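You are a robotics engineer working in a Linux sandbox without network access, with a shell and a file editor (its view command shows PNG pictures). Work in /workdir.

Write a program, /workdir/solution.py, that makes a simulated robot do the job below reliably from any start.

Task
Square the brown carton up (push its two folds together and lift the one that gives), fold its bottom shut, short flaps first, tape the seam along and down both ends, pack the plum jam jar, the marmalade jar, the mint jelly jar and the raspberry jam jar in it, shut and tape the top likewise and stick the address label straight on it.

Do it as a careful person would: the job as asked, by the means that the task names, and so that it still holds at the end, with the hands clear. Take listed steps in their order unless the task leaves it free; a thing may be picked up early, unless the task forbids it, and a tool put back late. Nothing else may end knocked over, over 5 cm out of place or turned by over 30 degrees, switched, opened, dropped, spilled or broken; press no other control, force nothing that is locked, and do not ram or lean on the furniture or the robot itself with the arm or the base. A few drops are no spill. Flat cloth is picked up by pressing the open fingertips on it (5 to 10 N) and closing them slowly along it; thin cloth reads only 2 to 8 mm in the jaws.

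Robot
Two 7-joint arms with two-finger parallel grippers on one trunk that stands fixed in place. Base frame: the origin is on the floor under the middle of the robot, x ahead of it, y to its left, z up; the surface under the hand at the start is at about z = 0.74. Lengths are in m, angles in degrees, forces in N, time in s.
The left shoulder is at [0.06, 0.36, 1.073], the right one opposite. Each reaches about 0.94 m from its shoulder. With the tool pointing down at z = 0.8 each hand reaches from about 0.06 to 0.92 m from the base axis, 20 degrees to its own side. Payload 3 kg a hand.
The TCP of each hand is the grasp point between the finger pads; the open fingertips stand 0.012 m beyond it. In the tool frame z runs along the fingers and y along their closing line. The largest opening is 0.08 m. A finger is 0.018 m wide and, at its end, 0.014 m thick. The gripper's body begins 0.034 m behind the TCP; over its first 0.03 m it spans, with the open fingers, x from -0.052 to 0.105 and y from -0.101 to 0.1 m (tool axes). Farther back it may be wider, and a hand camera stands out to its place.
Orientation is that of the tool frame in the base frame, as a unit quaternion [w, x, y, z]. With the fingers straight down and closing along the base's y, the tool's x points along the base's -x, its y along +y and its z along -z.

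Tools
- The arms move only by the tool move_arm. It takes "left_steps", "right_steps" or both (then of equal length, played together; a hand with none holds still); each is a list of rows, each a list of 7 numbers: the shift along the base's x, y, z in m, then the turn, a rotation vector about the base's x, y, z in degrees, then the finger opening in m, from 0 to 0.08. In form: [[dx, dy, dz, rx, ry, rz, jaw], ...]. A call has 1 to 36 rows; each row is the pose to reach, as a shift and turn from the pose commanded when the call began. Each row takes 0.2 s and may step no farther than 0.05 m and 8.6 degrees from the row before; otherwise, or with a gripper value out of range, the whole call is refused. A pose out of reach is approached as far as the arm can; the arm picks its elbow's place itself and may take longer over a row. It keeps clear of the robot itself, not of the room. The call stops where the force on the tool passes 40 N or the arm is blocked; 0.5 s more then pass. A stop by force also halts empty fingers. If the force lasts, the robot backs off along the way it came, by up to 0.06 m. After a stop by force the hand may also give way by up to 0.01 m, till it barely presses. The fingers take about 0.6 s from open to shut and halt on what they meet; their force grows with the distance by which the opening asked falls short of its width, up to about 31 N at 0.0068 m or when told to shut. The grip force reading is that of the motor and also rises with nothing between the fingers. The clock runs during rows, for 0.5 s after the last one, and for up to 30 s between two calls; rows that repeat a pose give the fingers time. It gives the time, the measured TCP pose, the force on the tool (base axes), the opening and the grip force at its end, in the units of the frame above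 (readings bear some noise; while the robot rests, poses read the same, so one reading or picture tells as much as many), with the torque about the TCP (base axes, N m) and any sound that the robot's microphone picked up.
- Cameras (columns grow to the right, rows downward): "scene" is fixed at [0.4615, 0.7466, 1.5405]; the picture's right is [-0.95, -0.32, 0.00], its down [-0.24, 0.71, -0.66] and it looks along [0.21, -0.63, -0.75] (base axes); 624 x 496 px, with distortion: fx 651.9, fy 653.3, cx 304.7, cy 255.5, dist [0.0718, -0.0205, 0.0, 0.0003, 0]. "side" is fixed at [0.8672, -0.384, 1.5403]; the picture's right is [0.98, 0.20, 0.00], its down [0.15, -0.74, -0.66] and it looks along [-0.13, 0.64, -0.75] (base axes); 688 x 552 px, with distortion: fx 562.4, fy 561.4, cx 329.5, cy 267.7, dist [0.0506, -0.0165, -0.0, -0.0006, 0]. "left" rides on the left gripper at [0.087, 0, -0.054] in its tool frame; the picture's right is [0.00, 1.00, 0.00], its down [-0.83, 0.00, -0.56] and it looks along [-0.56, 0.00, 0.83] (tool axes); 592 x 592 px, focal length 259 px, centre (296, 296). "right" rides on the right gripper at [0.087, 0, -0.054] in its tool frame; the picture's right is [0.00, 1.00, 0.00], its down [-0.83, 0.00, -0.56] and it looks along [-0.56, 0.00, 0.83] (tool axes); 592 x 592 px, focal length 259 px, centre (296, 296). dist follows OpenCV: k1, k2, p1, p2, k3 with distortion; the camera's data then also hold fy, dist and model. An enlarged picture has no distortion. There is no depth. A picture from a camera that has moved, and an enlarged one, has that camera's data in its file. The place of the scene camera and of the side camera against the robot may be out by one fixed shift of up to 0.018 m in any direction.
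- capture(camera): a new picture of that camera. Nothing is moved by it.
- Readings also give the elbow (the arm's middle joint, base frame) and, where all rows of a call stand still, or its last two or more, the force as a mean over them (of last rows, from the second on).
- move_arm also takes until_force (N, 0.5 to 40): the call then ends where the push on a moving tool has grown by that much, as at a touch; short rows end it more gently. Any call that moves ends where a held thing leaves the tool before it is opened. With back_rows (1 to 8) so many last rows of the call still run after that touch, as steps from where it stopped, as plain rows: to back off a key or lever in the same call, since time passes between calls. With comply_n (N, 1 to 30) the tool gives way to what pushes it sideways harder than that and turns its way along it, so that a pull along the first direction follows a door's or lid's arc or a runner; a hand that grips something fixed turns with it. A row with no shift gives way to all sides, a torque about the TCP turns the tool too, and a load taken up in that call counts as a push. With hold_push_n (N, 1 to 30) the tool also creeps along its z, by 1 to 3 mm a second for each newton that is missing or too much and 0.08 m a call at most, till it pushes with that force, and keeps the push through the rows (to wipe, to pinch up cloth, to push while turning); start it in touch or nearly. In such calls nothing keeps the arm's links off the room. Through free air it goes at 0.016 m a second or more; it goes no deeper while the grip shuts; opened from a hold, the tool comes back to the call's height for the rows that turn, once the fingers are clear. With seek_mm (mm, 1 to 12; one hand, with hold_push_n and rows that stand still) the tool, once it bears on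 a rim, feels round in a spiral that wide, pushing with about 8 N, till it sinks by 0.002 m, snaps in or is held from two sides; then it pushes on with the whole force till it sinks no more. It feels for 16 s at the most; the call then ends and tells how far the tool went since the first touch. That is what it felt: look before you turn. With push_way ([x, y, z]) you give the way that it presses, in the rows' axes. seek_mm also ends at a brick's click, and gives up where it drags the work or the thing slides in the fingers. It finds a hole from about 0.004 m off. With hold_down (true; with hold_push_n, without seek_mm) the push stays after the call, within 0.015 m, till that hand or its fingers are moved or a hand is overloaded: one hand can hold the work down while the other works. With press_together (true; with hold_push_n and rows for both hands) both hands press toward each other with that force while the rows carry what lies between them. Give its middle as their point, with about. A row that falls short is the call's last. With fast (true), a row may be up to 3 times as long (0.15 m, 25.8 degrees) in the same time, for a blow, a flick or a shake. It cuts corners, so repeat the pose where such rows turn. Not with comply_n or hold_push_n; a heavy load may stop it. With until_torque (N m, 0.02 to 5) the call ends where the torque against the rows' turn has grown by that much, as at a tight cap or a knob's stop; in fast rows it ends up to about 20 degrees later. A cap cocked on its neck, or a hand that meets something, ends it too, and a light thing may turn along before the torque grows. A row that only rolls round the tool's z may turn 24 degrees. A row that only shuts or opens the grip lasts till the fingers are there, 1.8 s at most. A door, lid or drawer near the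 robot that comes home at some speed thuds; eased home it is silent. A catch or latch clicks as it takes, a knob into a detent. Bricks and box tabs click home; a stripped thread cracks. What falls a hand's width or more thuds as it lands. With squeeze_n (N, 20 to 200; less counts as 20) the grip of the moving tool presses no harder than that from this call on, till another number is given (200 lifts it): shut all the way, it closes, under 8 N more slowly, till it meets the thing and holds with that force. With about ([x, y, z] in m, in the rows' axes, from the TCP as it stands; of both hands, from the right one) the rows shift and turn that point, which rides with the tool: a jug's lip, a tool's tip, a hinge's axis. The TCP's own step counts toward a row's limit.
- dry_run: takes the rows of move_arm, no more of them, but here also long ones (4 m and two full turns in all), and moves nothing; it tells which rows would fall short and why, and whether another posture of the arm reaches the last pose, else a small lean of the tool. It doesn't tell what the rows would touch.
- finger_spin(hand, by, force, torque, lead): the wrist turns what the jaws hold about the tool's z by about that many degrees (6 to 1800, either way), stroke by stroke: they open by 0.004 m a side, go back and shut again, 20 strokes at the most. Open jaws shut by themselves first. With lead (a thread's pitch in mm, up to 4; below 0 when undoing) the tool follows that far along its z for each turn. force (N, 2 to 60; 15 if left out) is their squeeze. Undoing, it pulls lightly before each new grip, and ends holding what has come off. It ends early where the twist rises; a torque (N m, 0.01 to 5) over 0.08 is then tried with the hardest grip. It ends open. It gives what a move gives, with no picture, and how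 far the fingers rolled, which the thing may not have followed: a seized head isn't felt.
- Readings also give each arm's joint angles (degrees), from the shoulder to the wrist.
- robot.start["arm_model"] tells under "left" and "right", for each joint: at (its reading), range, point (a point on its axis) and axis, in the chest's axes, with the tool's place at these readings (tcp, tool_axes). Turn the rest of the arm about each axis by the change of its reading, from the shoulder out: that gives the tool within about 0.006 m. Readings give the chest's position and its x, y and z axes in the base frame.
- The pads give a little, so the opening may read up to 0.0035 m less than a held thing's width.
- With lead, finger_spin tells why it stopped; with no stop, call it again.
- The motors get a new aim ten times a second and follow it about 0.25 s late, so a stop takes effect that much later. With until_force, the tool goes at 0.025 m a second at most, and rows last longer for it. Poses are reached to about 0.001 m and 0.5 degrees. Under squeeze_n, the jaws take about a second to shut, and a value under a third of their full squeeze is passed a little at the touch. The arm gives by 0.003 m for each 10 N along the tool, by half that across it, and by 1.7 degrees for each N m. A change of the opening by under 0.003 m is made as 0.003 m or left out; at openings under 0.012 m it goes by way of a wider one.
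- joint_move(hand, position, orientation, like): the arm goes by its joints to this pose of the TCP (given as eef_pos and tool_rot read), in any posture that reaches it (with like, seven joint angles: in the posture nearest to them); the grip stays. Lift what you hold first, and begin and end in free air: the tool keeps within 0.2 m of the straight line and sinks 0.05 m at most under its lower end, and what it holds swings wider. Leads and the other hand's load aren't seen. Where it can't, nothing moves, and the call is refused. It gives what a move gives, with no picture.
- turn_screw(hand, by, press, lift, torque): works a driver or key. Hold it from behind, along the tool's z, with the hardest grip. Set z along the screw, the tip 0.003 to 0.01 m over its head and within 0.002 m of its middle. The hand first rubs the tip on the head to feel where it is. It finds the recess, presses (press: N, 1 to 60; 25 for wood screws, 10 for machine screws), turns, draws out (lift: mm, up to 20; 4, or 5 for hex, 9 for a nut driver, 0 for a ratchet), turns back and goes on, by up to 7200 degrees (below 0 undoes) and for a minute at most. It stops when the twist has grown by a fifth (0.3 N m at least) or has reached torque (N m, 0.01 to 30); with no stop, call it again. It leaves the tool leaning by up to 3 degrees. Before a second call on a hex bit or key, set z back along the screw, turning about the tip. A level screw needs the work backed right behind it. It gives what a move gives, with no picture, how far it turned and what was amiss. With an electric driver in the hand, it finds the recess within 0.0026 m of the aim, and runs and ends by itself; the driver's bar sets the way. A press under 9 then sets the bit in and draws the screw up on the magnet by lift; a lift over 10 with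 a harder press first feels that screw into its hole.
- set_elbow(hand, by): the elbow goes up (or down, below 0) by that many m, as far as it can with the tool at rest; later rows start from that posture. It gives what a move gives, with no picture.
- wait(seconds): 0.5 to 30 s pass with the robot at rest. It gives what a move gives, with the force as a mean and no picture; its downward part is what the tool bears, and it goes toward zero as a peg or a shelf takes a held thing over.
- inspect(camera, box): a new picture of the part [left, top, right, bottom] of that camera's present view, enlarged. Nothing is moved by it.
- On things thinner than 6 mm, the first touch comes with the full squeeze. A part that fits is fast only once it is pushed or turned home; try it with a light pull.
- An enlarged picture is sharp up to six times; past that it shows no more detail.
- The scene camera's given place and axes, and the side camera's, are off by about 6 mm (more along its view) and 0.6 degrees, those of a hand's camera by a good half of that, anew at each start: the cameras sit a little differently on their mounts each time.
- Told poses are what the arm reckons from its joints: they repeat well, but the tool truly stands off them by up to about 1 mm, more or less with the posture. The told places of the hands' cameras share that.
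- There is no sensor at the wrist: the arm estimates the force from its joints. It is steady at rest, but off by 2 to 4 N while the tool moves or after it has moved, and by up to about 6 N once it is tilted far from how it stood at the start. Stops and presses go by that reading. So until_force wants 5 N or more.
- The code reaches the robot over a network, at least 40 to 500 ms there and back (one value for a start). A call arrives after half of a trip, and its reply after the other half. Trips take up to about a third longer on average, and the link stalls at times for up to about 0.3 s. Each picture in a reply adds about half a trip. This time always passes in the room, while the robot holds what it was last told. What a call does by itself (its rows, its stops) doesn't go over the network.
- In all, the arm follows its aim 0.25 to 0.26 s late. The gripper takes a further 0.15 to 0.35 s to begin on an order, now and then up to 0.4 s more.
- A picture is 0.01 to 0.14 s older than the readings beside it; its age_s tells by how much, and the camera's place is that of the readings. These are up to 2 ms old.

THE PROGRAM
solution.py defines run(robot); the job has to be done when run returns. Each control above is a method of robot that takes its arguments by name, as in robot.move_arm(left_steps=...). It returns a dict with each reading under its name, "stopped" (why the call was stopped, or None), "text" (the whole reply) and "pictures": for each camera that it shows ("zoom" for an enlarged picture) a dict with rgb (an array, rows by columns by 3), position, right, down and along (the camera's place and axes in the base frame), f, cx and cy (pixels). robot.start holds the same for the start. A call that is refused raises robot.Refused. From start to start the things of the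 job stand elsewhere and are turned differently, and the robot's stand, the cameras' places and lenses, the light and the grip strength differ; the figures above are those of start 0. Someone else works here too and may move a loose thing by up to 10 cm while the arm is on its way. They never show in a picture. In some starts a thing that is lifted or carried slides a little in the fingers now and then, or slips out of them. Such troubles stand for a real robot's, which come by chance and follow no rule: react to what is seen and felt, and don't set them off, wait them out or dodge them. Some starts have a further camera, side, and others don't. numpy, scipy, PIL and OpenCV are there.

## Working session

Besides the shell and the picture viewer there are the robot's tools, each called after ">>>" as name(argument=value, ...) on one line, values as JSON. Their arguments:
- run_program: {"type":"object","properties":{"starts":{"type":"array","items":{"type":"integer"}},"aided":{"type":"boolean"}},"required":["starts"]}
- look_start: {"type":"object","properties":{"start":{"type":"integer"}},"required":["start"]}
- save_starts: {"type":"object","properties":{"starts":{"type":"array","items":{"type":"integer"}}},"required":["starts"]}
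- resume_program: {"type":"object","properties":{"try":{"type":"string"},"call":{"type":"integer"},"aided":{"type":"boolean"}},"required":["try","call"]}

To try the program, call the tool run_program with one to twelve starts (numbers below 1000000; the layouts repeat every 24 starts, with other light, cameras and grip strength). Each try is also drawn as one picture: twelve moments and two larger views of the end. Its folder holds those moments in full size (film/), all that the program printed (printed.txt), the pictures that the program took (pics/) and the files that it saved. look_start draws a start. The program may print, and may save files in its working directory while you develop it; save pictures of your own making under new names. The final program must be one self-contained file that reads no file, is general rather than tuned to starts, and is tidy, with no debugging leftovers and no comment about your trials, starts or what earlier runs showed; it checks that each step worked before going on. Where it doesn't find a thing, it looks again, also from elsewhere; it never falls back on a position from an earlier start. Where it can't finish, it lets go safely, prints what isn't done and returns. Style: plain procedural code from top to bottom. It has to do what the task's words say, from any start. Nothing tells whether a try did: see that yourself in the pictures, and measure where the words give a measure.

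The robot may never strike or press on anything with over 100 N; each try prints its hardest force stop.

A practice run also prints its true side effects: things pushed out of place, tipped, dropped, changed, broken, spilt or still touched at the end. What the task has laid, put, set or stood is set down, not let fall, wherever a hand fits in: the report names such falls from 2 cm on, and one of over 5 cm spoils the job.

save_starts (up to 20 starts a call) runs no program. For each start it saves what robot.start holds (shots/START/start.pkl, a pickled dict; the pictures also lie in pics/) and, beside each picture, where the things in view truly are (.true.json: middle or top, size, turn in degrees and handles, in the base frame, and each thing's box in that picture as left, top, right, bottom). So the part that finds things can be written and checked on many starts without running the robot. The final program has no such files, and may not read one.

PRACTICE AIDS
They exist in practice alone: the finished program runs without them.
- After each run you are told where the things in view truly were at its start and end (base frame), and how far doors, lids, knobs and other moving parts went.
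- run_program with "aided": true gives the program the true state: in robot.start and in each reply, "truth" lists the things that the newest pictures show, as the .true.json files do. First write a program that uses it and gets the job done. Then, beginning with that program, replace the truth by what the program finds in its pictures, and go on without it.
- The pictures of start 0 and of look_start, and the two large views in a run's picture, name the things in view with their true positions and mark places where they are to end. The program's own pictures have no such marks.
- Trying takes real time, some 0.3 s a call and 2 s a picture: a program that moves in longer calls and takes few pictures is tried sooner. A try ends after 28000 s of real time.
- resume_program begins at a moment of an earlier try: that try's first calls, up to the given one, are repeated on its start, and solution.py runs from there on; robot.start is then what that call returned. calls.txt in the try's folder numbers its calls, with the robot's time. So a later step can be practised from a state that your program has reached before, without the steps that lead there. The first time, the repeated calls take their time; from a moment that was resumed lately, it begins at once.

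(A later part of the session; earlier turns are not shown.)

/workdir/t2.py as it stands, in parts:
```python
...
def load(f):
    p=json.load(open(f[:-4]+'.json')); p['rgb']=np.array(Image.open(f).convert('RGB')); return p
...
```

>>> run_program(starts=[4800,4801,4802,4806,4809,4810,4811,4813,4815,4816])

```text
start 4800: the program ran to its end; ended at 900 s after 414 calls; force stops 0; side effects: none; picture: runs/127_start4800/film.png
truly, at the start (base frame, m): brown carton middle [0.713, 0.109, 0.742], turned -85.0 degrees; plum jam jar middle [0.622, 0.318, 0.773], turned -85.0 degrees; brown carton inside top [0.671, 0.106, 0.813], turned -85.0 degrees; marmalade jar middle [0.598, 0.4, 0.773], turned -72.0 degrees; mint jelly jar middle [0.708, 0.29, 0.773], turned -81.0 degrees; raspberry jam jar middle [0.717, 0.438, 0.773], turned -62.0 degrees; address label middle [0.828, 0.37, 0.815], turned -121.0 degrees; brown carton back bottom flap middle [0.642, -0.037, 0.751], turned to 0.0 degrees (shut 90.0, open 0.0); brown carton front bottom flap middle [0.63, 0.102, 0.742], turned to 0.0 degrees (shut 90.0, open 0.0); brown carton left bottom flap middle [0.631, 0.132, 0.748], turned to 0.0 degrees (shut 90.0, open 0.0); brown carton back wall middle [0.725, -0.03, 0.751], turned to 178.0 degrees (shut 90.0, open 0.0); brown carton left wall middle [0.711, 0.139, 0.748], turned to 2.0 degrees (shut 90.0, open 0.0); pressing block middle [0.28, 0.64, 0.758], turned 0.0 degrees; brown carton back top flap middle [0.809, -0.023, 0.751], turned to 0.0 degrees (shut 90.0, open 0.0); brown carton front top flap middle [0.797, 0.116, 0.742], turned to 0.0 degrees (shut 90.0, open 0.0); brown carton left top flap middle [0.79, 0.146, 0.748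], turned to 0.0 degrees (shut 90.0, open 0.0)
truly, at the end (base frame, m): brown carton middle [0.651, 0.109, 0.79], turned -9.0 degrees; plum jam jar middle [0.686, -0.001, 0.781], turned -87.0 degrees; brown carton inside top [0.64, 0.038, 0.748], turned -9.0 degrees; marmalade jar middle [0.59, 0.014, 0.781], turned -70.0 degrees; mint jelly jar middle [0.694, 0.059, 0.781], turned -59.0 degrees; raspberry jam jar middle [0.599, 0.075, 0.781], turned -41.0 degrees; address label middle [0.651, 0.07, 0.84], turned -99.0 degrees; pressing block middle [0.28, 0.64, 0.758], turned 0.0 degrees
truly, parts that move: brown carton back bottom flap turns from 90 (shut) to 0 (open) degrees: 0 at the start, -89.1 to 90.3 on the way, 90 at the end; brown carton front bottom flap turns from 90 (shut) to 0 (open) degrees: 0 at the start, -88.2 to 90.4 on the way, 90 at the end; brown carton left bottom flap turns from 90 (shut) to 0 (open) degrees: 0 at the start, -0.1 to 110.1 on the way, 89.7 at the end; brown carton back wall turns from 90 (shut) to 0 (open) degrees: 178 at the start, 46 to 178 on the way, 92.7 at the end; brown carton left wall turns from 90 (shut) to 0 (open) degrees: 2 at the start, 2 to 134 on the way, 87.3 at the end; brown carton back top flap turns from 90 (shut) to 0 (open) degrees: 0 at the start, -89 to 90.4 on the way, 90.2 at the end; brown carton front top flap turns from 90 (shut) to 0 (open) degrees: 0 at the start, -89 to 90.3 on the way, 90.2 at the end; brown carton left top flap turns from 90 (shut) to 0 (open) degrees: 0 at the start, -92.9 to 99.5 on the way, 89.9 at the end
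Trouble while packing the jars: stopped in row 6 (left hand): the held thing left the tool; the commanded pose is now the measured one.

start 4801: the program ran to its end; ended at 907 s after 394 calls; force stops 0; side effects: none; picture: runs/127_start4801/film.png
truly, at the start (base frame, m): brown carton middle [0.721, 0.101, 0.742], turned -106.0 degrees; plum jam jar middle [0.608, 0.306, 0.773], turned -110.0 degrees; brown carton inside top [0.681, 0.112, 0.813], turned -106.0 degrees; marmalade jar middle [0.595, 0.445, 0.773], turned -72.0 degrees; mint jelly jar middle [0.713, 0.304, 0.773], turned -44.0 degrees; raspberry jam jar middle [0.694, 0.443, 0.773], turned -74.0 degrees; address label middle [0.828, 0.434, 0.815], turned -122.0 degrees; brown carton back bottom flap middle [0.603, -0.011, 0.751], turned to 0.0 degrees (shut 90.0, open 0.0); brown carton right bottom flap middle [0.598, -0.041, 0.744], turned to -0.0 degrees (shut 90.0, open 0.0); brown carton front bottom flap middle [0.64, 0.124, 0.742], turned to 0.0 degrees (shut 90.0, open 0.0); brown carton back wall middle [0.683, -0.034, 0.751], turned to 178.0 degrees (shut 90.0, open 0.0); brown carton left bottom flap middle [0.652, 0.152, 0.748], turned to 0.0 degrees (shut 90.0, open 0.0); brown carton right wall middle [0.675, -0.063, 0.744], turned to 2.0 degrees (shut 90.0, open 0.0); pressing block middle [0.28, 0.64, 0.758], turned 0.0 degrees; brown carton left wall middle [0.729, 0.13, 0.748], turned to 2.0 degrees (shut 90.0, open 0.0); brown carton back top flap middle [0.764, -0.056, 0.751], turned to 0.0 degrees (shut 90.0, open 0.0)
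truly, at the end (base frame, m): brown carton middle [0.641, 0.119, 0.79], turned -4.0 degrees; plum jam jar middle [0.681, 0.013, 0.781], turned -104.0 degrees; marmalade jar middle [0.587, 0.02, 0.781], turned -66.0 degrees; mint jelly jar middle [0.687, 0.078, 0.781], turned -18.0 degrees; raspberry jam jar middle [0.592, 0.087, 0.781], turned -48.0 degrees; address label middle [0.638, 0.081, 0.84], turned -94.0 degrees; pressing block middle [0.28, 0.64, 0.758], turned 0.0 degrees
truly, parts that move: brown carton back bottom flap turns from 90 (shut) to 0 (open) degrees: 0 at the start, -88.8 to 90.3 on the way, 90 at the end; brown carton right bottom flap turns from 90 (shut) to 0 (open) degrees: -0 at the start, -0.5 to 112.6 on the way, 89.7 at the end; brown carton front bottom flap turns from 90 (shut) to 0 (open) degrees: 0 at the start, -90 to 90.4 on the way, 90 at the end; brown carton back wall turns from 90 (shut) to 0 (open) degrees: 178 at the start, 46.2 to 178 on the way, 91.8 at the end; brown carton left bottom flap turns from 90 (shut) to 0 (open) degrees: 0 at the start, 0 to 113 on the way, 89.7 at the end; brown carton right wall turns from 90 (shut) to 0 (open) degrees: 2 at the start, 2 to 133.8 on the way, 88.2 at the end; brown carton left wall turns from 90 (shut) to 0 (open) degrees: 2 at the start, 2 to 133.8 on the way, 88.2 at the end; brown carton back top flap turns from 90 (shut) to 0 (open) degrees: 0 at the start, -89.4 to 90.4 on the way, 90.2 at the end

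start 4802: the program ran to its end; ended at 1004 s after 394 calls; force stops 0; side effects: none; picture: runs/127_start4802/film.png
truly, at the start (base frame, m): brown carton middle [0.705, 0.109, 0.742], turned -75.0 degrees; plum jam jar middle [0.6, 0.309, 0.773], turned -86.0 degrees; brown carton inside top [0.665, 0.098, 0.813], turned -75.0 degrees; marmalade jar middle [0.618, 0.405, 0.773], turned -75.0 degrees; mint jelly jar middle [0.69, 0.278, 0.773], turned -77.0 degrees; raspberry jam jar middle [0.706, 0.388, 0.773], turned -81.0 degrees; address label middle [0.806, 0.346, 0.815], turned -90.0 degrees; brown carton back bottom flap middle [0.66, -0.048, 0.751], turned to 0.0 degrees (shut 90.0, open 0.0); brown carton back wall middle [0.741, -0.026, 0.751], turned to 178.0 degrees (shut 90.0, open 0.0); brown carton right bottom flap middle [0.671, -0.076, 0.744], turned to -0.0 degrees (shut 90.0, open 0.0); pressing block middle [0.28, 0.64, 0.758], turned 0.0 degrees; brown carton right wall middle [0.749, -0.056, 0.744], turned to 2.0 degrees (shut 90.0, open 0.0); brown carton back top flap middle [0.822, -0.005, 0.751], turned to 0.0 degrees (shut 90.0, open 0.0); brown carton right top flap middle [0.826, -0.035, 0.744], turned to -0.0 degrees (shut 90.0, open 0.0); brown carton front bottom flap middle [0.624, 0.088, 0.742], turned to 0.0 degrees (shut 90.0, open 0.0); brown carton left bottom flap middle [0.62, 0.118, 0.748], turned to 0.0 degrees (shut 90.0, open 0.0)
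truly, at the end (base frame, m): brown carton middle [0.646, 0.098, 0.79], turned -8.0 degrees; plum jam jar middle [0.679, -0.01, 0.781], turned -84.0 degrees; brown carton inside top [0.636, 0.027, 0.748], turned -8.0 degrees; marmalade jar middle [0.586, 0.004, 0.781], turned -103.0 degrees; mint jelly jar middle [0.689, 0.051, 0.781], turned -54.0 degrees; raspberry jam jar middle [0.594, 0.064, 0.781], turned -58.0 degrees; address label middle [0.642, 0.06, 0.84], turned -98.0 degrees; pressing block middle [0.28, 0.64, 0.758], turned 0.0 degrees
truly, parts that move: brown carton back bottom flap turns from 90 (shut) to 0 (open) degrees: 0 at the start, -89 to 90.4 on the way, 90 at the end; brown carton back wall turns from 90 (shut) to 0 (open) degrees: 178 at the start, 46 to 178 on the way, 91.9 at the end; brown carton right bottom flap turns from 90 (shut) to 0 (open) degrees: -0 at the start, -0.5 to 111.3 on the way, 89.7 at the end; brown carton right wall turns from 90 (shut) to 0 (open) degrees: 2 at the start, 2 to 134 on the way, 88.1 at the end; brown carton back top flap turns from 90 (shut) to 0 (open) degrees: 0 at the start, -89.3 to 90.4 on the way, 90.2 at the end; brown carton right top flap turns from 90 (shut) to 0 (open) degrees: -0 at the start, -102.3 to 100 on the way, 89.9 at the end; brown carton front bottom flap turns from 90 (shut) to 0 (open) degrees: 0 at the start, -88.6 to 90.4 on the way, 90 at the end; brown carton left bottom flap turns from 90 (shut) to 0 (open) degrees: 0 at the start, 0 to 111.7 on the way, 89.7 at the end

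start 4806: the program ran to its end; ended at 854 s after 400 calls; force stops 0; side effects: none; picture: runs/127_start4806/film.png
truly, at the start (base frame, m): brown carton middle [0.689, 0.123, 0.742], turned -63.0 degrees; plum jam jar middle [0.601, 0.315, 0.773], turned -106.0 degrees; brown carton inside top [0.652, 0.104, 0.813], turned -63.0 degrees; marmalade jar middle [0.599, 0.413, 0.773], turned -81.0 degrees; mint jelly jar middle [0.708, 0.313, 0.773], turned -93.0 degrees; raspberry jam jar middle [0.721, 0.408, 0.773], turned -64.0 degrees; address label middle [0.83, 0.325, 0.815], turned -56.0 degrees; brown carton left bottom flap middle [0.604, 0.113, 0.748], turned to 0.0 degrees (shut 90.0, open 0.0); brown carton front bottom flap middle [0.614, 0.085, 0.742], turned to 0.0 degrees (shut 90.0, open 0.0); brown carton back bottom flap middle [0.679, -0.04, 0.751], turned to 0.0 degrees (shut 90.0, open 0.0); brown carton right bottom flap middle [0.696, -0.065, 0.744], turned to -0.0 degrees (shut 90.0, open 0.0); brown carton left wall middle [0.675, 0.15, 0.748], turned to 2.0 degrees (shut 90.0, open 0.0); brown carton back wall middle [0.753, -0.001, 0.751], turned to 178.0 degrees (shut 90.0, open 0.0); brown carton right wall middle [0.767, -0.028, 0.744], turned to 2.0 degrees (shut 90.0, open 0.0); brown carton left top flap middle [0.746, 0.187, 0.748], turned to 0.0 degrees (shut 90.0, open 0.0); brown carton front top flap middle [0.763, 0.162, 0.742], turned to 0.0 degrees (shut 90.0, open 0.0)
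truly, at the end (base frame, m): brown carton middle [0.645, 0.114, 0.79], turned -8.0 degrees; brown carton inside top [0.635, 0.043, 0.748], turned -8.0 degrees; mint jelly jar middle [0.687, 0.066, 0.781], turned -71.0 degrees; raspberry jam jar middle [0.595, 0.081, 0.781], turned -42.0 degrees; address label middle [0.647, 0.077, 0.84], turned -98.0 degrees; pressing block middle [0.28, 0.64, 0.758], turned 0.0 degrees
truly, parts that move: brown carton left bottom flap turns from 90 (shut) to 0 (open) degrees: 0 at the start, 0 to 112.2 on the way, 89.7 at the end; brown carton front bottom flap turns from 90 (shut) to 0 (open) degrees: 0 at the start, -88.8 to 90.4 on the way, 90 at the end; brown carton back bottom flap turns from 90 (shut) to 0 (open) degrees: 0 at the start, -89.3 to 90.3 on the way, 90 at the end; brown carton right bottom flap turns from 90 (shut) to 0 (open) degrees: -0 at the start, -0.4 to 111 on the way, 89.7 at the end; brown carton left wall turns from 90 (shut) to 0 (open) degrees: 2 at the start, 2 to 134.4 on the way, 87.3 at the end; brown carton back wall turns from 90 (shut) to 0 (open) degrees: 178 at the start, 45.6 to 178 on the way, 92.7 at the end; brown carton right wall turns from 90 (shut) to 0 (open) degrees: 2 at the start, 2 to 134.4 on the way, 87.3 at the end; brown carton left top flap turns from 90 (shut) to 0 (open) degrees: 0 at the start, -93.6 to 100 on the way, 89.9 at the end

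start 4809: the program ran to its end; ended at 1007 s after 405 calls; force stops 0; side effects: none; picture: runs/127_start4809/film.png
truly, at the start (base frame, m): brown carton middle [0.722, 0.077, 0.742], turned -115.0 degrees; plum jam jar middle [0.604, 0.278, 0.773], turned -78.0 degrees; brown carton inside top [0.684, 0.095, 0.813], turned -115.0 degrees; marmalade jar middle [0.603, 0.444, 0.773], turned -76.0 degrees; mint jelly jar middle [0.722, 0.281, 0.773], turned -62.0 degrees; raspberry jam jar middle [0.689, 0.403, 0.773], turned -38.0 degrees; address label middle [0.832, 0.362, 0.815], turned -112.0 degrees; brown carton back bottom flap middle [0.587, -0.015, 0.751], turned to 0.0 degrees (shut 90.0, open 0.0); brown carton right bottom flap middle [0.578, -0.044, 0.744], turned to -0.0 degrees (shut 90.0, open 0.0); brown carton right wall middle [0.65, -0.077, 0.744], turned to 2.0 degrees (shut 90.0, open 0.0); brown carton back wall middle [0.663, -0.05, 0.751], turned to 178.0 degrees (shut 90.0, open 0.0); brown carton front bottom flap middle [0.646, 0.112, 0.742], turned to 0.0 degrees (shut 90.0, open 0.0); brown carton right top flap middle [0.723, -0.111, 0.744], turned to -0.0 degrees (shut 90.0, open 0.0); brown carton back top flap middle [0.739, -0.085, 0.751], turned to 0.0 degrees (shut 90.0, open 0.0); brown carton left bottom flap middle [0.662, 0.138, 0.748], turned to 0.0 degrees (shut 90.0, open 0.0); brown carton left wall middle [0.734, 0.105, 0.748], turned to 2.0 degrees (shut 90.0, open 0.0)
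truly, at the end (base frame, m): brown carton middle [0.639, 0.098, 0.79], turned -7.0 degrees; plum jam jar middle [0.677, -0.008, 0.781], turned -74.0 degrees; brown carton inside top [0.631, 0.027, 0.748], turned -7.0 degrees; marmalade jar middle [0.584, 0.001, 0.781], turned -72.0 degrees; mint jelly jar middle [0.684, 0.056, 0.781], turned -38.0 degrees; raspberry jam jar middle [0.588, 0.066, 0.781], turned -13.0 degrees; address label middle [0.638, 0.063, 0.84], turned -97.0 degrees
truly, parts that move: brown carton back bottom flap turns from 90 (shut) to 0 (open) degrees: 0 at the start, -87.1 to 90.3 on the way, 90 at the end; brown carton right bottom flap turns from 90 (shut) to 0 (open) degrees: -0 at the start, -0.3 to 110.8 on the way, 89.7 at the end; brown carton right wall turns from 90 (shut) to 0 (open) degrees: 2 at the start, 2 to 133.8 on the way, 87.2 at the end; brown carton back wall turns from 90 (shut) to 0 (open) degrees: 178 at the start, 46.2 to 178 on the way, 92.8 at the end; brown carton front bottom flap turns from 90 (shut) to 0 (open) degrees: 0 at the start, -89.2 to 90.4 on the way, 90 at the end; brown carton right top flap turns from 90 (shut) to 0 (open) degrees: -0 at the start, -102.6 to 100.6 on the way, 89.9 at the end; brown carton back top flap turns from 90 (shut) to 0 (open) degrees: 0 at the start, -88.9 to 90.4 on the way, 90.2 at the end; brown carton left bottom flap turns from 90 (shut) to 0 (open) degrees: 0 at the start, 0 to 110.9 on the way, 89.7 at the end

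start 4810: the program ran to its end; ended at 871 s after 396 calls; force stops 0; side effects: none; picture: runs/127_start4810/film.png
truly, at the start (base frame, m): brown carton middle [0.659, 0.077, 0.742], turned -56.0 degrees; plum jam jar middle [0.609, 0.312, 0.773], turned -84.0 degrees; brown carton inside top [0.624, 0.054, 0.813], turned -56.0 degrees; marmalade jar middle [0.601, 0.403, 0.773], turned -83.0 degrees; mint jelly jar middle [0.688, 0.307, 0.773], turned -77.0 degrees; raspberry jam jar middle [0.713, 0.408, 0.773], turned -69.0 degrees; address label middle [0.824, 0.33, 0.815], turned -58.0 degrees; brown carton left bottom flap middle [0.576, 0.057, 0.748], turned to 0.0 degrees (shut 90.0, open 0.0); brown carton front bottom flap middle [0.59, 0.03, 0.742], turned to 0.0 degrees (shut 90.0, open 0.0); brown carton back bottom flap middle [0.669, -0.085, 0.751], turned to 0.0 degrees (shut 90.0, open 0.0); brown carton right bottom flap middle [0.689, -0.108, 0.744], turned to -0.0 degrees (shut 90.0, open 0.0); brown carton left wall middle [0.642, 0.102, 0.748], turned to 2.0 degrees (shut 90.0, open 0.0); brown carton back wall middle [0.738, -0.038, 0.751], turned to 178.0 degrees (shut 90.0, open 0.0); brown carton right wall middle [0.755, -0.063, 0.744], turned to 2.0 degrees (shut 90.0, open 0.0); brown carton left top flap middle [0.708, 0.147, 0.748], turned to 0.0 degrees (shut 90.0, open 0.0); brown carton front top flap middle [0.728, 0.125, 0.742], turned to 0.0 degrees (shut 90.0, open 0.0)
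truly, at the end (base frame, m): brown carton middle [0.646, 0.115, 0.79], turned -6.0 degrees; plum jam jar middle [0.686, 0.008, 0.781], turned -130.0 degrees; brown carton inside top [0.638, 0.043, 0.748], turned -6.0 degrees; marmalade jar middle [0.59, 0.018, 0.781], turned -79.0 degrees; mint jelly jar middle [0.692, 0.069, 0.781], turned -52.0 degrees; raspberry jam jar middle [0.597, 0.08, 0.781], turned -45.0 degrees; address label middle [0.645, 0.077, 0.84], turned -96.0 degrees; pressing block middle [0.28, 0.64, 0.758], turned 0.0 degrees
truly, parts that move: brown carton left bottom flap turns from 90 (shut) to 0 (open) degrees: 0 at the start, 0 to 113.2 on the way, 89.7 at the end; brown carton front bottom flap turns from 90 (shut) to 0 (open) degrees: 0 at the start, -90.2 to 90.4 on the way, 90 at the end; brown carton back bottom flap turns from 90 (shut) to 0 (open) degrees: 0 at the start, -88.1 to 90.3 on the way, 90 at the end; brown carton right bottom flap turns from 90 (shut) to 0 (open) degrees: -0 at the start, -0.8 to 111.7 on the way, 89.7 at the end; brown carton left wall turns from 90 (shut) to 0 (open) degrees: 2 at the start, 2 to 133.6 on the way, 87.3 at the end; brown carton back wall turns from 90 (shut) to 0 (open) degrees: 178 at the start, 46.4 to 178 on the way, 92.7 at the end; brown carton right wall turns from 90 (shut) to 0 (open) degrees: 2 at the start, 2 to 133.6 on the way, 87.3 at the end; brown carton left top flap turns from 90 (shut) to 0 (open) degrees: 0 at the start, -95.3 to 100.3 on the way, 89.9 at the end

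start 4811: the program ran to its end; ended at 1107 s after 496 calls; force stops 0; side effects: none; picture: runs/127_start4811/film.png
truly, at the start (base frame, m): brown carton middle [0.691, 0.068, 0.742], turned -103.0 degrees; plum jam jar middle [0.622, 0.31, 0.773], turned -87.0 degrees; brown carton inside top [0.65, 0.078, 0.813], turned -103.0 degrees; marmalade jar middle [0.605, 0.454, 0.773], turned -76.0 degrees; mint jelly jar middle [0.712, 0.299, 0.773], turned -109.0 degrees; raspberry jam jar middle [0.694, 0.428, 0.773], turned -69.0 degrees; address label middle [0.848, 0.343, 0.815], turned -104.0 degrees; brown carton back bottom flap middle [0.578, -0.049, 0.751], turned to 0.0 degrees (shut 90.0, open 0.0); brown carton right bottom flap middle [0.575, -0.079, 0.744], turned to -0.0 degrees (shut 90.0, open 0.0); brown carton back wall middle [0.66, -0.068, 0.751], turned to 178.0 degrees (shut 90.0, open 0.0); brown carton right wall middle [0.653, -0.097, 0.744], turned to 2.0 degrees (shut 90.0, open 0.0); brown carton front bottom flap middle [0.61, 0.087, 0.742], turned to 0.0 degrees (shut 90.0, open 0.0); pressing block middle [0.28, 0.64, 0.758], turned 0.0 degrees; brown carton left bottom flap middle [0.62, 0.116, 0.748], turned to 0.0 degrees (shut 90.0, open 0.0)
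truly, at the end (base frame, m): brown carton middle [0.655, 0.112, 0.79], turned -9.0 degrees; plum jam jar middle [0.689, 0.002, 0.781], turned -116.0 degrees; brown carton inside top [0.644, 0.041, 0.748], turned -9.0 degrees; mint jelly jar middle [0.696, 0.067, 0.781], turned -85.0 degrees; raspberry jam jar middle [0.607, 0.08, 0.781], turned -47.0 degrees; address label middle [0.654, 0.074, 0.84], turned -99.0 degrees
truly, parts that move: brown carton back bottom flap turns from 90 (shut) to 0 (open) degrees: 0 at the start, -90.3 to 90.3 on the way, 90 at the end; brown carton right bottom flap turns from 90 (shut) to 0 (open) degrees: -0 at the start, -0.5 to 109.7 on the way, 89.7 at the end; brown carton back wall turns from 90 (shut) to 0 (open) degrees: 178 at the start, 45.9 to 178 on the way, 92.8 at the end; brown carton right wall turns from 90 (shut) to 0 (open) degrees: 2 at the start, 2 to 134.1 on the way, 87.2 at the end; brown carton front bottom flap turns from 90 (shut) to 0 (open) degrees: 0 at the start, -88.7 to 90.4 on the way, 90 at the end; brown carton left bottom flap turns from 90 (shut) to 0 (open) degrees: 0 at the start, 0 to 110.8 on the way, 89.7 at the end; brown carton left wall turns from 90 (shut) to 0 (open) degrees: 2 at the start, 2 to 134.1 on the way, 87.2 at the end; brown carton right top flap turns from 90 (shut) to 0 (open) degrees: -0 at the start, -102.4 to 100.5 on the way, 89.9 at the end
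Trouble while taping the bottom: stopped in row 13 (left hand): the arm was blocked (hand on something outside); the commanded pose is now the measured one.

start 4813: the program ran to its end; ended at 913 s after 397 calls; force stops 0; side effects: none; picture: runs/127_start4813/film.png
truly, at the start (base frame, m): brown carton middle [0.699, 0.12, 0.742], turned -93.0 degrees; plum jam jar middle [0.592, 0.282, 0.773], turned -108.0 degrees; brown carton inside top [0.656, 0.121, 0.813], turned -93.0 degrees; marmalade jar middle [0.611, 0.427, 0.773], turned -96.0 degrees; mint jelly jar middle [0.68, 0.284, 0.773], turned -90.0 degrees; raspberry jam jar middle [0.707, 0.442, 0.773], turned -62.0 degrees; address label middle [0.818, 0.338, 0.815], turned -73.0 degrees; brown carton back wall middle [0.692, -0.02, 0.751], turned to 178.0 degrees (shut 90.0, open 0.0); brown carton back bottom flap middle [0.608, -0.016, 0.751], turned to 0.0 degrees (shut 90.0, open 0.0); brown carton right wall middle [0.691, -0.051, 0.744], turned to 2.0 degrees (shut 90.0, open 0.0); brown carton right bottom flap middle [0.611, -0.047, 0.744], turned to -0.0 degrees (shut 90.0, open 0.0); brown carton back top flap middle [0.776, -0.024, 0.751], turned to 0.0 degrees (shut 90.0, open 0.0); brown carton front bottom flap middle [0.615, 0.123, 0.742], turned to 0.0 degrees (shut 90.0, open 0.0); brown carton left wall middle [0.7, 0.15, 0.748], turned to 2.0 degrees (shut 90.0, open 0.0); brown carton left bottom flap middle [0.62, 0.153, 0.748], turned to 0.0 degrees (shut 90.0, open 0.0); brown carton right top flap middle [0.771, -0.054, 0.744], turned to -0.0 degrees (shut 90.0, open 0.0)
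truly, at the end (base frame, m): brown carton middle [0.641, 0.108, 0.79], turned -6.0 degrees; plum jam jar middle [0.684, 0.001, 0.781], turned -152.0 degrees; brown carton inside top [0.634, 0.037, 0.748], turned -6.0 degrees; marmalade jar middle [0.588, 0.009, 0.781], turned -88.0 degrees; mint jelly jar middle [0.689, 0.065, 0.781], turned -66.0 degrees; address label middle [0.641, 0.069, 0.84], turned -95.0 degrees; pressing block middle [0.28, 0.64, 0.758], turned 0.0 degrees
truly, parts that move: brown carton back wall turns from 90 (shut) to 0 (open) degrees: 178 at the start, 45.5 to 178 on the way, 92.8 at the end; brown carton back bottom flap turns from 90 (shut) to 0 (open) degrees: 0 at the start, -89.7 to 90.3 on the way, 90 at the end; brown carton right wall turns from 90 (shut) to 0 (open) degrees: 2 at the start, 2 to 134.5 on the way, 87.2 at the end; brown carton right bottom flap turns from 90 (shut) to 0 (open) degrees: -0 at the start, -0.7 to 111.9 on the way, 89.7 at the end; brown carton back top flap turns from 90 (shut) to 0 (open) degrees: 0 at the start, -89.1 to 90.4 on the way, 90.2 at the end; brown carton front bottom flap turns from 90 (shut) to 0 (open) degrees: 0 at the start, -90.1 to 90.4 on the way, 90 at the end; brown carton left wall turns from 90 (shut) to 0 (open) degrees: 2 at the start, 2 to 134.5 on the way, 87.2 at the end; brown carton left bottom flap turns from 90 (shut) to 0 (open) degrees: 0 at the start, 0 to 113.3 on the way, 89.7 at the end

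start 4815: the program ran to its end; ended at 1052 s after 408 calls; force stops 0; side effects: none; picture: runs/127_start4815/film.png
truly, at the start (base frame, m): brown carton middle [0.655, 0.083, 0.742], turned -68.0 degrees; plum jam jar middle [0.609, 0.301, 0.773], turned -117.0 degrees; brown carton inside top [0.616, 0.068, 0.813], turned -68.0 degrees; marmalade jar middle [0.609, 0.454, 0.773], turned -72.0 degrees; mint jelly jar middle [0.719, 0.313, 0.773], turned -111.0 degrees; raspberry jam jar middle [0.718, 0.403, 0.773], turned -80.0 degrees; address label middle [0.865, 0.344, 0.815], turned -98.0 degrees; brown carton left bottom flap middle [0.569, 0.082, 0.748], turned to 0.0 degrees (shut 90.0, open 0.0); brown carton front bottom flap middle [0.577, 0.052, 0.742], turned to 0.0 degrees (shut 90.0, open 0.0); brown carton back bottom flap middle [0.629, -0.078, 0.751], turned to 0.0 degrees (shut 90.0, open 0.0); brown carton right bottom flap middle [0.644, -0.104, 0.744], turned to -0.0 degrees (shut 90.0, open 0.0); pressing block middle [0.28, 0.64, 0.758], turned 0.0 degrees; brown carton left wall middle [0.644, 0.111, 0.748], turned to 2.0 degrees (shut 90.0, open 0.0); brown carton back wall middle [0.707, -0.047, 0.751], turned to 178.0 degrees (shut 90.0, open 0.0); brown carton right wall middle [0.718, -0.075, 0.744], turned to 2.0 degrees (shut 90.0, open 0.0); pressing block middle [0.195, 0.65, 0.758], turned 0.0 degrees
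truly, at the end (base frame, m): brown carton middle [0.65, 0.112, 0.79], turned -9.0 degrees; plum jam jar middle [0.685, 0.002, 0.781], turned -115.0 degrees; brown carton inside top [0.64, 0.041, 0.748], turned -9.0 degrees; marmalade jar middle [0.591, 0.017, 0.781], turned -69.0 degrees; mint jelly jar middle [0.694, 0.064, 0.781], turned -87.0 degrees; raspberry jam jar middle [0.598, 0.079, 0.781], turned -57.0 degrees; address label middle [0.649, 0.074, 0.84], turned -98.0 degrees; pressing block middle [0.28, 0.64, 0.758], turned 0.0 degrees
truly, parts that move: brown carton left bottom flap turns from 90 (shut) to 0 (open) degrees: 0 at the start, 0 to 113.4 on the way, 89.7 at the end; brown carton front bottom flap turns from 90 (shut) to 0 (open) degrees: 0 at the start, -88.9 to 90.4 on the way, 90 at the end; brown carton back bottom flap turns from 90 (shut) to 0 (open) degrees: 0 at the start, -89.2 to 90.3 on the way, 90 at the end; brown carton right bottom flap turns from 90 (shut) to 0 (open) degrees: -0 at the start, -0.4 to 110.9 on the way, 89.7 at the end; brown carton left wall turns from 90 (shut) to 0 (open) degrees: 2 at the start, 2 to 133.8 on the way, 87.3 at the end; brown carton back wall turns from 90 (shut) to 0 (open) degrees: 178 at the start, 46.2 to 178 on the way, 92.7 at the end; brown carton right wall turns from 90 (shut) to 0 (open) degrees: 2 at the start, 2 to 133.8 on the way, 87.3 at the end; brown carton left top flap turns from 90 (shut) to 0 (open) degrees: 0 at the start, -93.5 to 100.1 on the way, 89.8 at the end

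start 4816: the program ran to its end; ended at 963 s after 434 calls; force stops 1, the hardest at 59 N; side effects: none; picture: runs/127_start4816/film.png
truly, at the start (base frame, m): brown carton middle [0.75, 0.111, 0.742], turned -89.0 degrees; plum jam jar middle [0.594, 0.304, 0.773], turned -87.0 degrees; brown carton inside top [0.708, 0.11, 0.813], turned -89.0 degrees; marmalade jar middle [0.587, 0.43, 0.773], turned -85.0 degrees; mint jelly jar middle [0.715, 0.307, 0.773], turned -76.0 degrees; raspberry jam jar middle [0.679, 0.439, 0.773], turned -77.0 degrees; address label middle [0.837, 0.393, 0.815], turned -93.0 degrees; brown carton back bottom flap middle [0.668, -0.03, 0.751], turned to 0.0 degrees (shut 90.0, open 0.0); brown carton right bottom flap middle [0.672, -0.06, 0.744], turned to -0.0 degrees (shut 90.0, open 0.0); brown carton front bottom flap middle [0.666, 0.11, 0.742], turned to 0.0 degrees (shut 90.0, open 0.0); brown carton back wall middle [0.752, -0.029, 0.751], turned to 178.0 degrees (shut 90.0, open 0.0); brown carton left bottom flap middle [0.67, 0.14, 0.748], turned to 0.0 degrees (shut 90.0, open 0.0); pressing block middle [0.28, 0.64, 0.758], turned 0.0 degrees; brown carton right wall middle [0.752, -0.059, 0.744], turned to 2.0 degrees (shut 90.0, open 0.0); brown carton left wall middle [0.75, 0.141, 0.748], turned to 2.0 degrees (shut 90.0, open 0.0); brown carton back top flap middle [0.836, -0.028, 0.751], turned to 0.0 degrees (shut 90.0, open 0.0)
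truly, at the end (base frame, m): brown carton middle [0.649, 0.115, 0.79], turned -8.0 degrees; plum jam jar middle [0.685, 0.008, 0.781], turned -85.0 degrees; brown carton inside top [0.639, 0.044, 0.748], turned -8.0 degrees; marmalade jar middle [0.592, 0.02, 0.781], turned -121.0 degrees; mint jelly jar middle [0.695, 0.073, 0.781], turned -51.0 degrees; raspberry jam jar middle [0.6, 0.083, 0.781], turned -54.0 degrees; address label middle [0.647, 0.078, 0.84], turned -97.0 degrees; pressing block middle [0.28, 0.64, 0.758], turned 0.0 degrees
truly, parts that move: brown carton back bottom flap turns from 90 (shut) to 0 (open) degrees: 0 at the start, -86.3 to 90.3 on the way, 90 at the end; brown carton right bottom flap turns from 90 (shut) to 0 (open) degrees: -0 at the start, -0.8 to 111.5 on the way, 89.7 at the end; brown carton front bottom flap turns from 90 (shut) to 0 (open) degrees: 0 at the start, -90.6 to 90.4 on the way, 90 at the end; brown carton back wall turns from 90 (shut) to 0 (open) degrees: 178 at the start, 46.7 to 178 on the way, 92.8 at the end; brown carton left bottom flap turns from 90 (shut) to 0 (open) degrees: 0 at the start, 0 to 113.3 on the way, 89.7 at the end; brown carton right wall turns from 90 (shut) to 0 (open) degrees: 2 at the start, 2 to 133.3 on the way, 87.2 at the end; brown carton left wall turns from 90 (shut) to 0 (open) degrees: 2 at the start, 2 to 133.3 on the way, 87.2 at the end; brown carton back top flap turns from 90 (shut) to 0 (open) degrees: 0 at the start, -89.1 to 90.3 on the way, 90.1 at the end
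Trouble while packing the jars: stopped in row 5 (left hand): the held thing left the tool; the commanded pose is now the measured one.
Trouble while sticking the label on: stopped in row 2 (left hand): the force on the tool passed its limit at 59 N (the readings are from after the stop); the commanded pose is now the measured one.
```

```bash
cd /workdir && cmp solution.py v/final_127.py && python3 ver.py 127_ && python3 - <<'E'
import cv2,glob,os,json,numpy as np
im=cv2.imread('v/a.png'); col=[]
for r in sorted(glob.glob('runs/127_*')):
    f={int(os.path.basename(p).split('_')[0]):p for p in glob.glob(r+'/pics/*.png') if not os.path.basename(p).startswith('000')}
    pairs=[n for n in sorted(f) if 'right' in f[n] and n-1 in f]
    def green(n):
        c=cv2.imread(f[n])[150:300,200:400].astype(float)+1
        return ((c[...,2]/c[...,1]>2.2)).sum()
    n=max([p for p in pairs if green(p)>60 and p>250 and p<pairs[-4]] or [pairs[-6]])
    n=pairs[pairs.index(n)-1] if green(pairs[pairs.index(n)-1])>60 else n
    t=cv2.resize(cv2.imread(f[n])[130:320,190:400],(210,190)); cv2.putText(t,str(n),(3,14),0,0.45,(255,255,0),1); col.append(t)
cv2.imwrite('v/a.png',cv2.resize(np.hstack([im,np.vstack(col)]),None,fx=0.8,fy=0.8,interpolation=cv2.INTER_AREA))
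E
tail -62 runs/127_start4816/calls.txt | awk '{printf "%s:%s:%s ", $1, $2, substr($4,1,4)}'
```

```text
373:852.9:move 374:854.2:move 375:855.6:move 376:857.1:move 377:857.9:move 378:859.4:move 379:860.6:move 380:862.2:move 381:863.9:move 382:865.6:move 383:866.8:move 384:868.3:move 385:869.7:move 386:871.9:join 387:875.1:join 388:876.7:move 389:876.8:capt 390:877.1:capt 391:879.0:move 392:880.2:move 393:881.7:move 394:884.9:move 395:885.1:capt 396:888.7:join 397:891.1:move 398:892.4:move 399:893.8:move 400:895.3:move 401:898.3:move 402:901.3:move 403:904.1:move 404:908.0:move 405:909.5:move 406:912.9:move 407:914.2:move 408:915.6:move 409:917.3:move 410:922.6:join 411:924.0:move 412:924.2:capt 413:924.5:capt 414:925.8:move 415:929.0:move 416:932.1:move 417:934.9:move 418:936.0:move 419:938.9:move 420:939.9:move 421:942.8:move 422:943.8:move 423:946.7:move 424:948.1:move 425:949.6:move 426:953.0:move 427:953.1:capt 428:953.4:capt 429:954.9:move 430:956.3:move 431:957.4:move 432:958.6:move 433:959.9:move 434:963.1:move 
```

View /workdir/v/a.png

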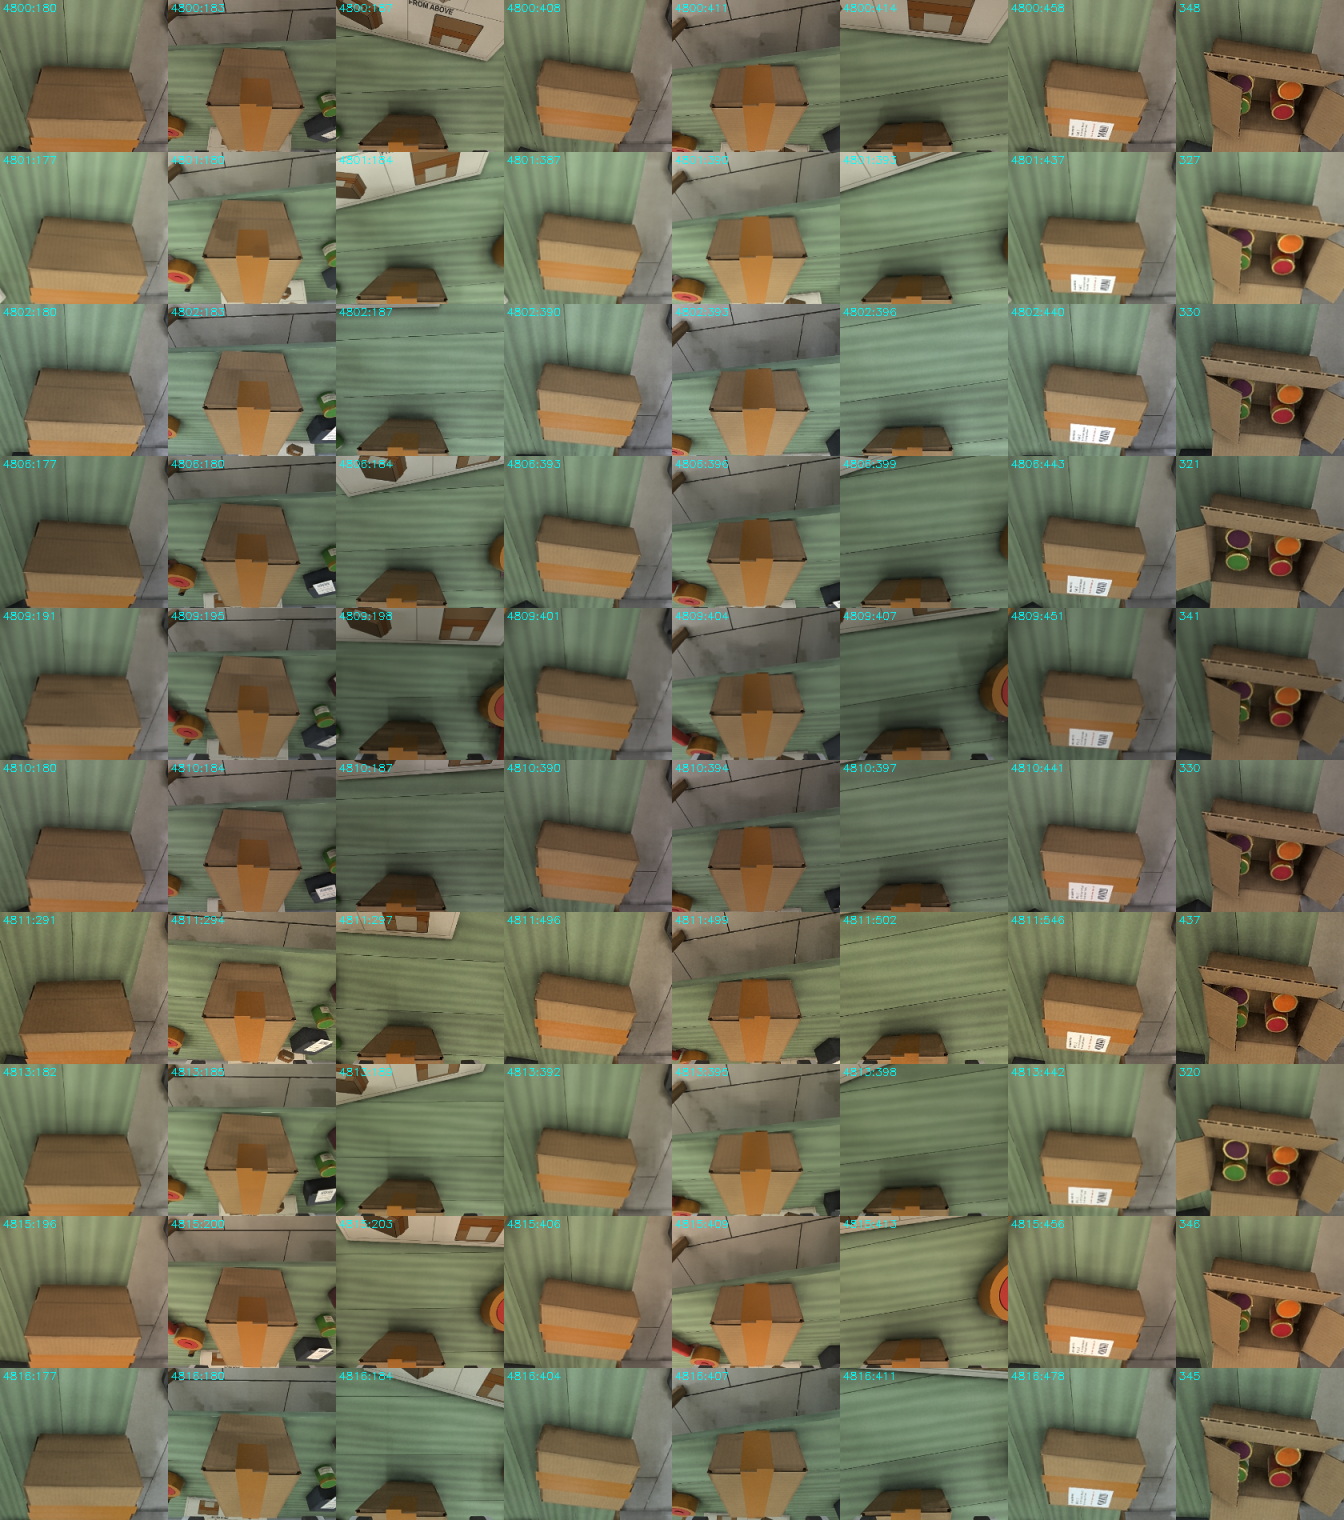

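```bash
cd /workdir && sed -n 358,380p runs/127_start4816/calls.txt | awk '{printf "%s:%s:%s ", $1, $2, substr($4,1,4)}'; echo; ls runs/127_start4816/pics/*.png | tail -14 | xargs -n1 basename | tr '\n' ' '; python3 - <<'E'
import glob,json,cv2,numpy as np,os
f=[p for p in sorted(glob.glob('/workdir/runs/127_start4816/pics/*_left.png'))][-6:-2]
ims=[]
for p in f:
    j=json.load(open(p[:-3]+'json')); print(os.path.basename(p),np.round(j['position'],3))
    ims.append(cv2.resize(cv2.imread(p),(340,340)))
cv2.imwrite('/workdir/v/a.png',np.hstack(ims))
E
```

```text
358:820.3:move 359:823.8:move 360:823.9:capt 361:829.8:join 362:830.8:move 363:831.0:capt 364:835.7:join 365:837.2:move 366:837.4:capt 367:841.1:move 368:842.3:move 369:843.8:move 370:846.6:move 371:846.7:capt 372:850.5:join 373:852.9:move 374:854.2:move 375:855.6:move 376:857.1:move 377:857.9:move 378:859.4:move 379:860.6:move 380:862.2:move 
387_right.png 403_left.png 404_right.png 407_right.png 411_right.png 414_right.png 419_left.png 438_left.png 439_right.png 444_left.png 462_left.png 463_right.png 477_left.png 478_right.png 403_left.png [0.642 0.33  1.123]
419_left.png [0.694 0.395 0.981]
438_left.png [0.645 0.331 1.123]
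444_left.png [0.7   0.393 0.982]
```

View /workdir/v/a.png

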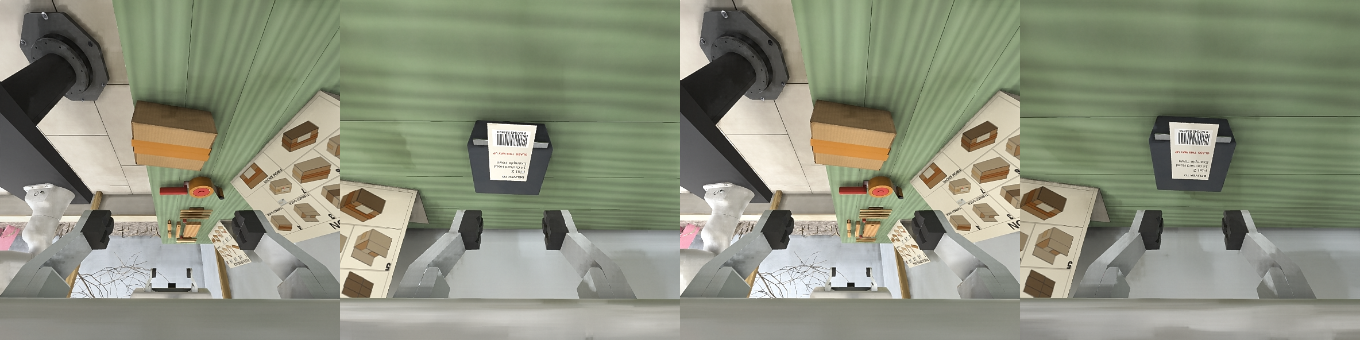

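```bash
cd /workdir && cmp solution.py v/final_127.py && echo same && python3 -m py_compile solution.py && wc -l solution.py && grep -nE "open\(|pickle|truth|imwrite|np\.save|np\.load" solution.py | head
```

```text
same
1840 solution.py
```

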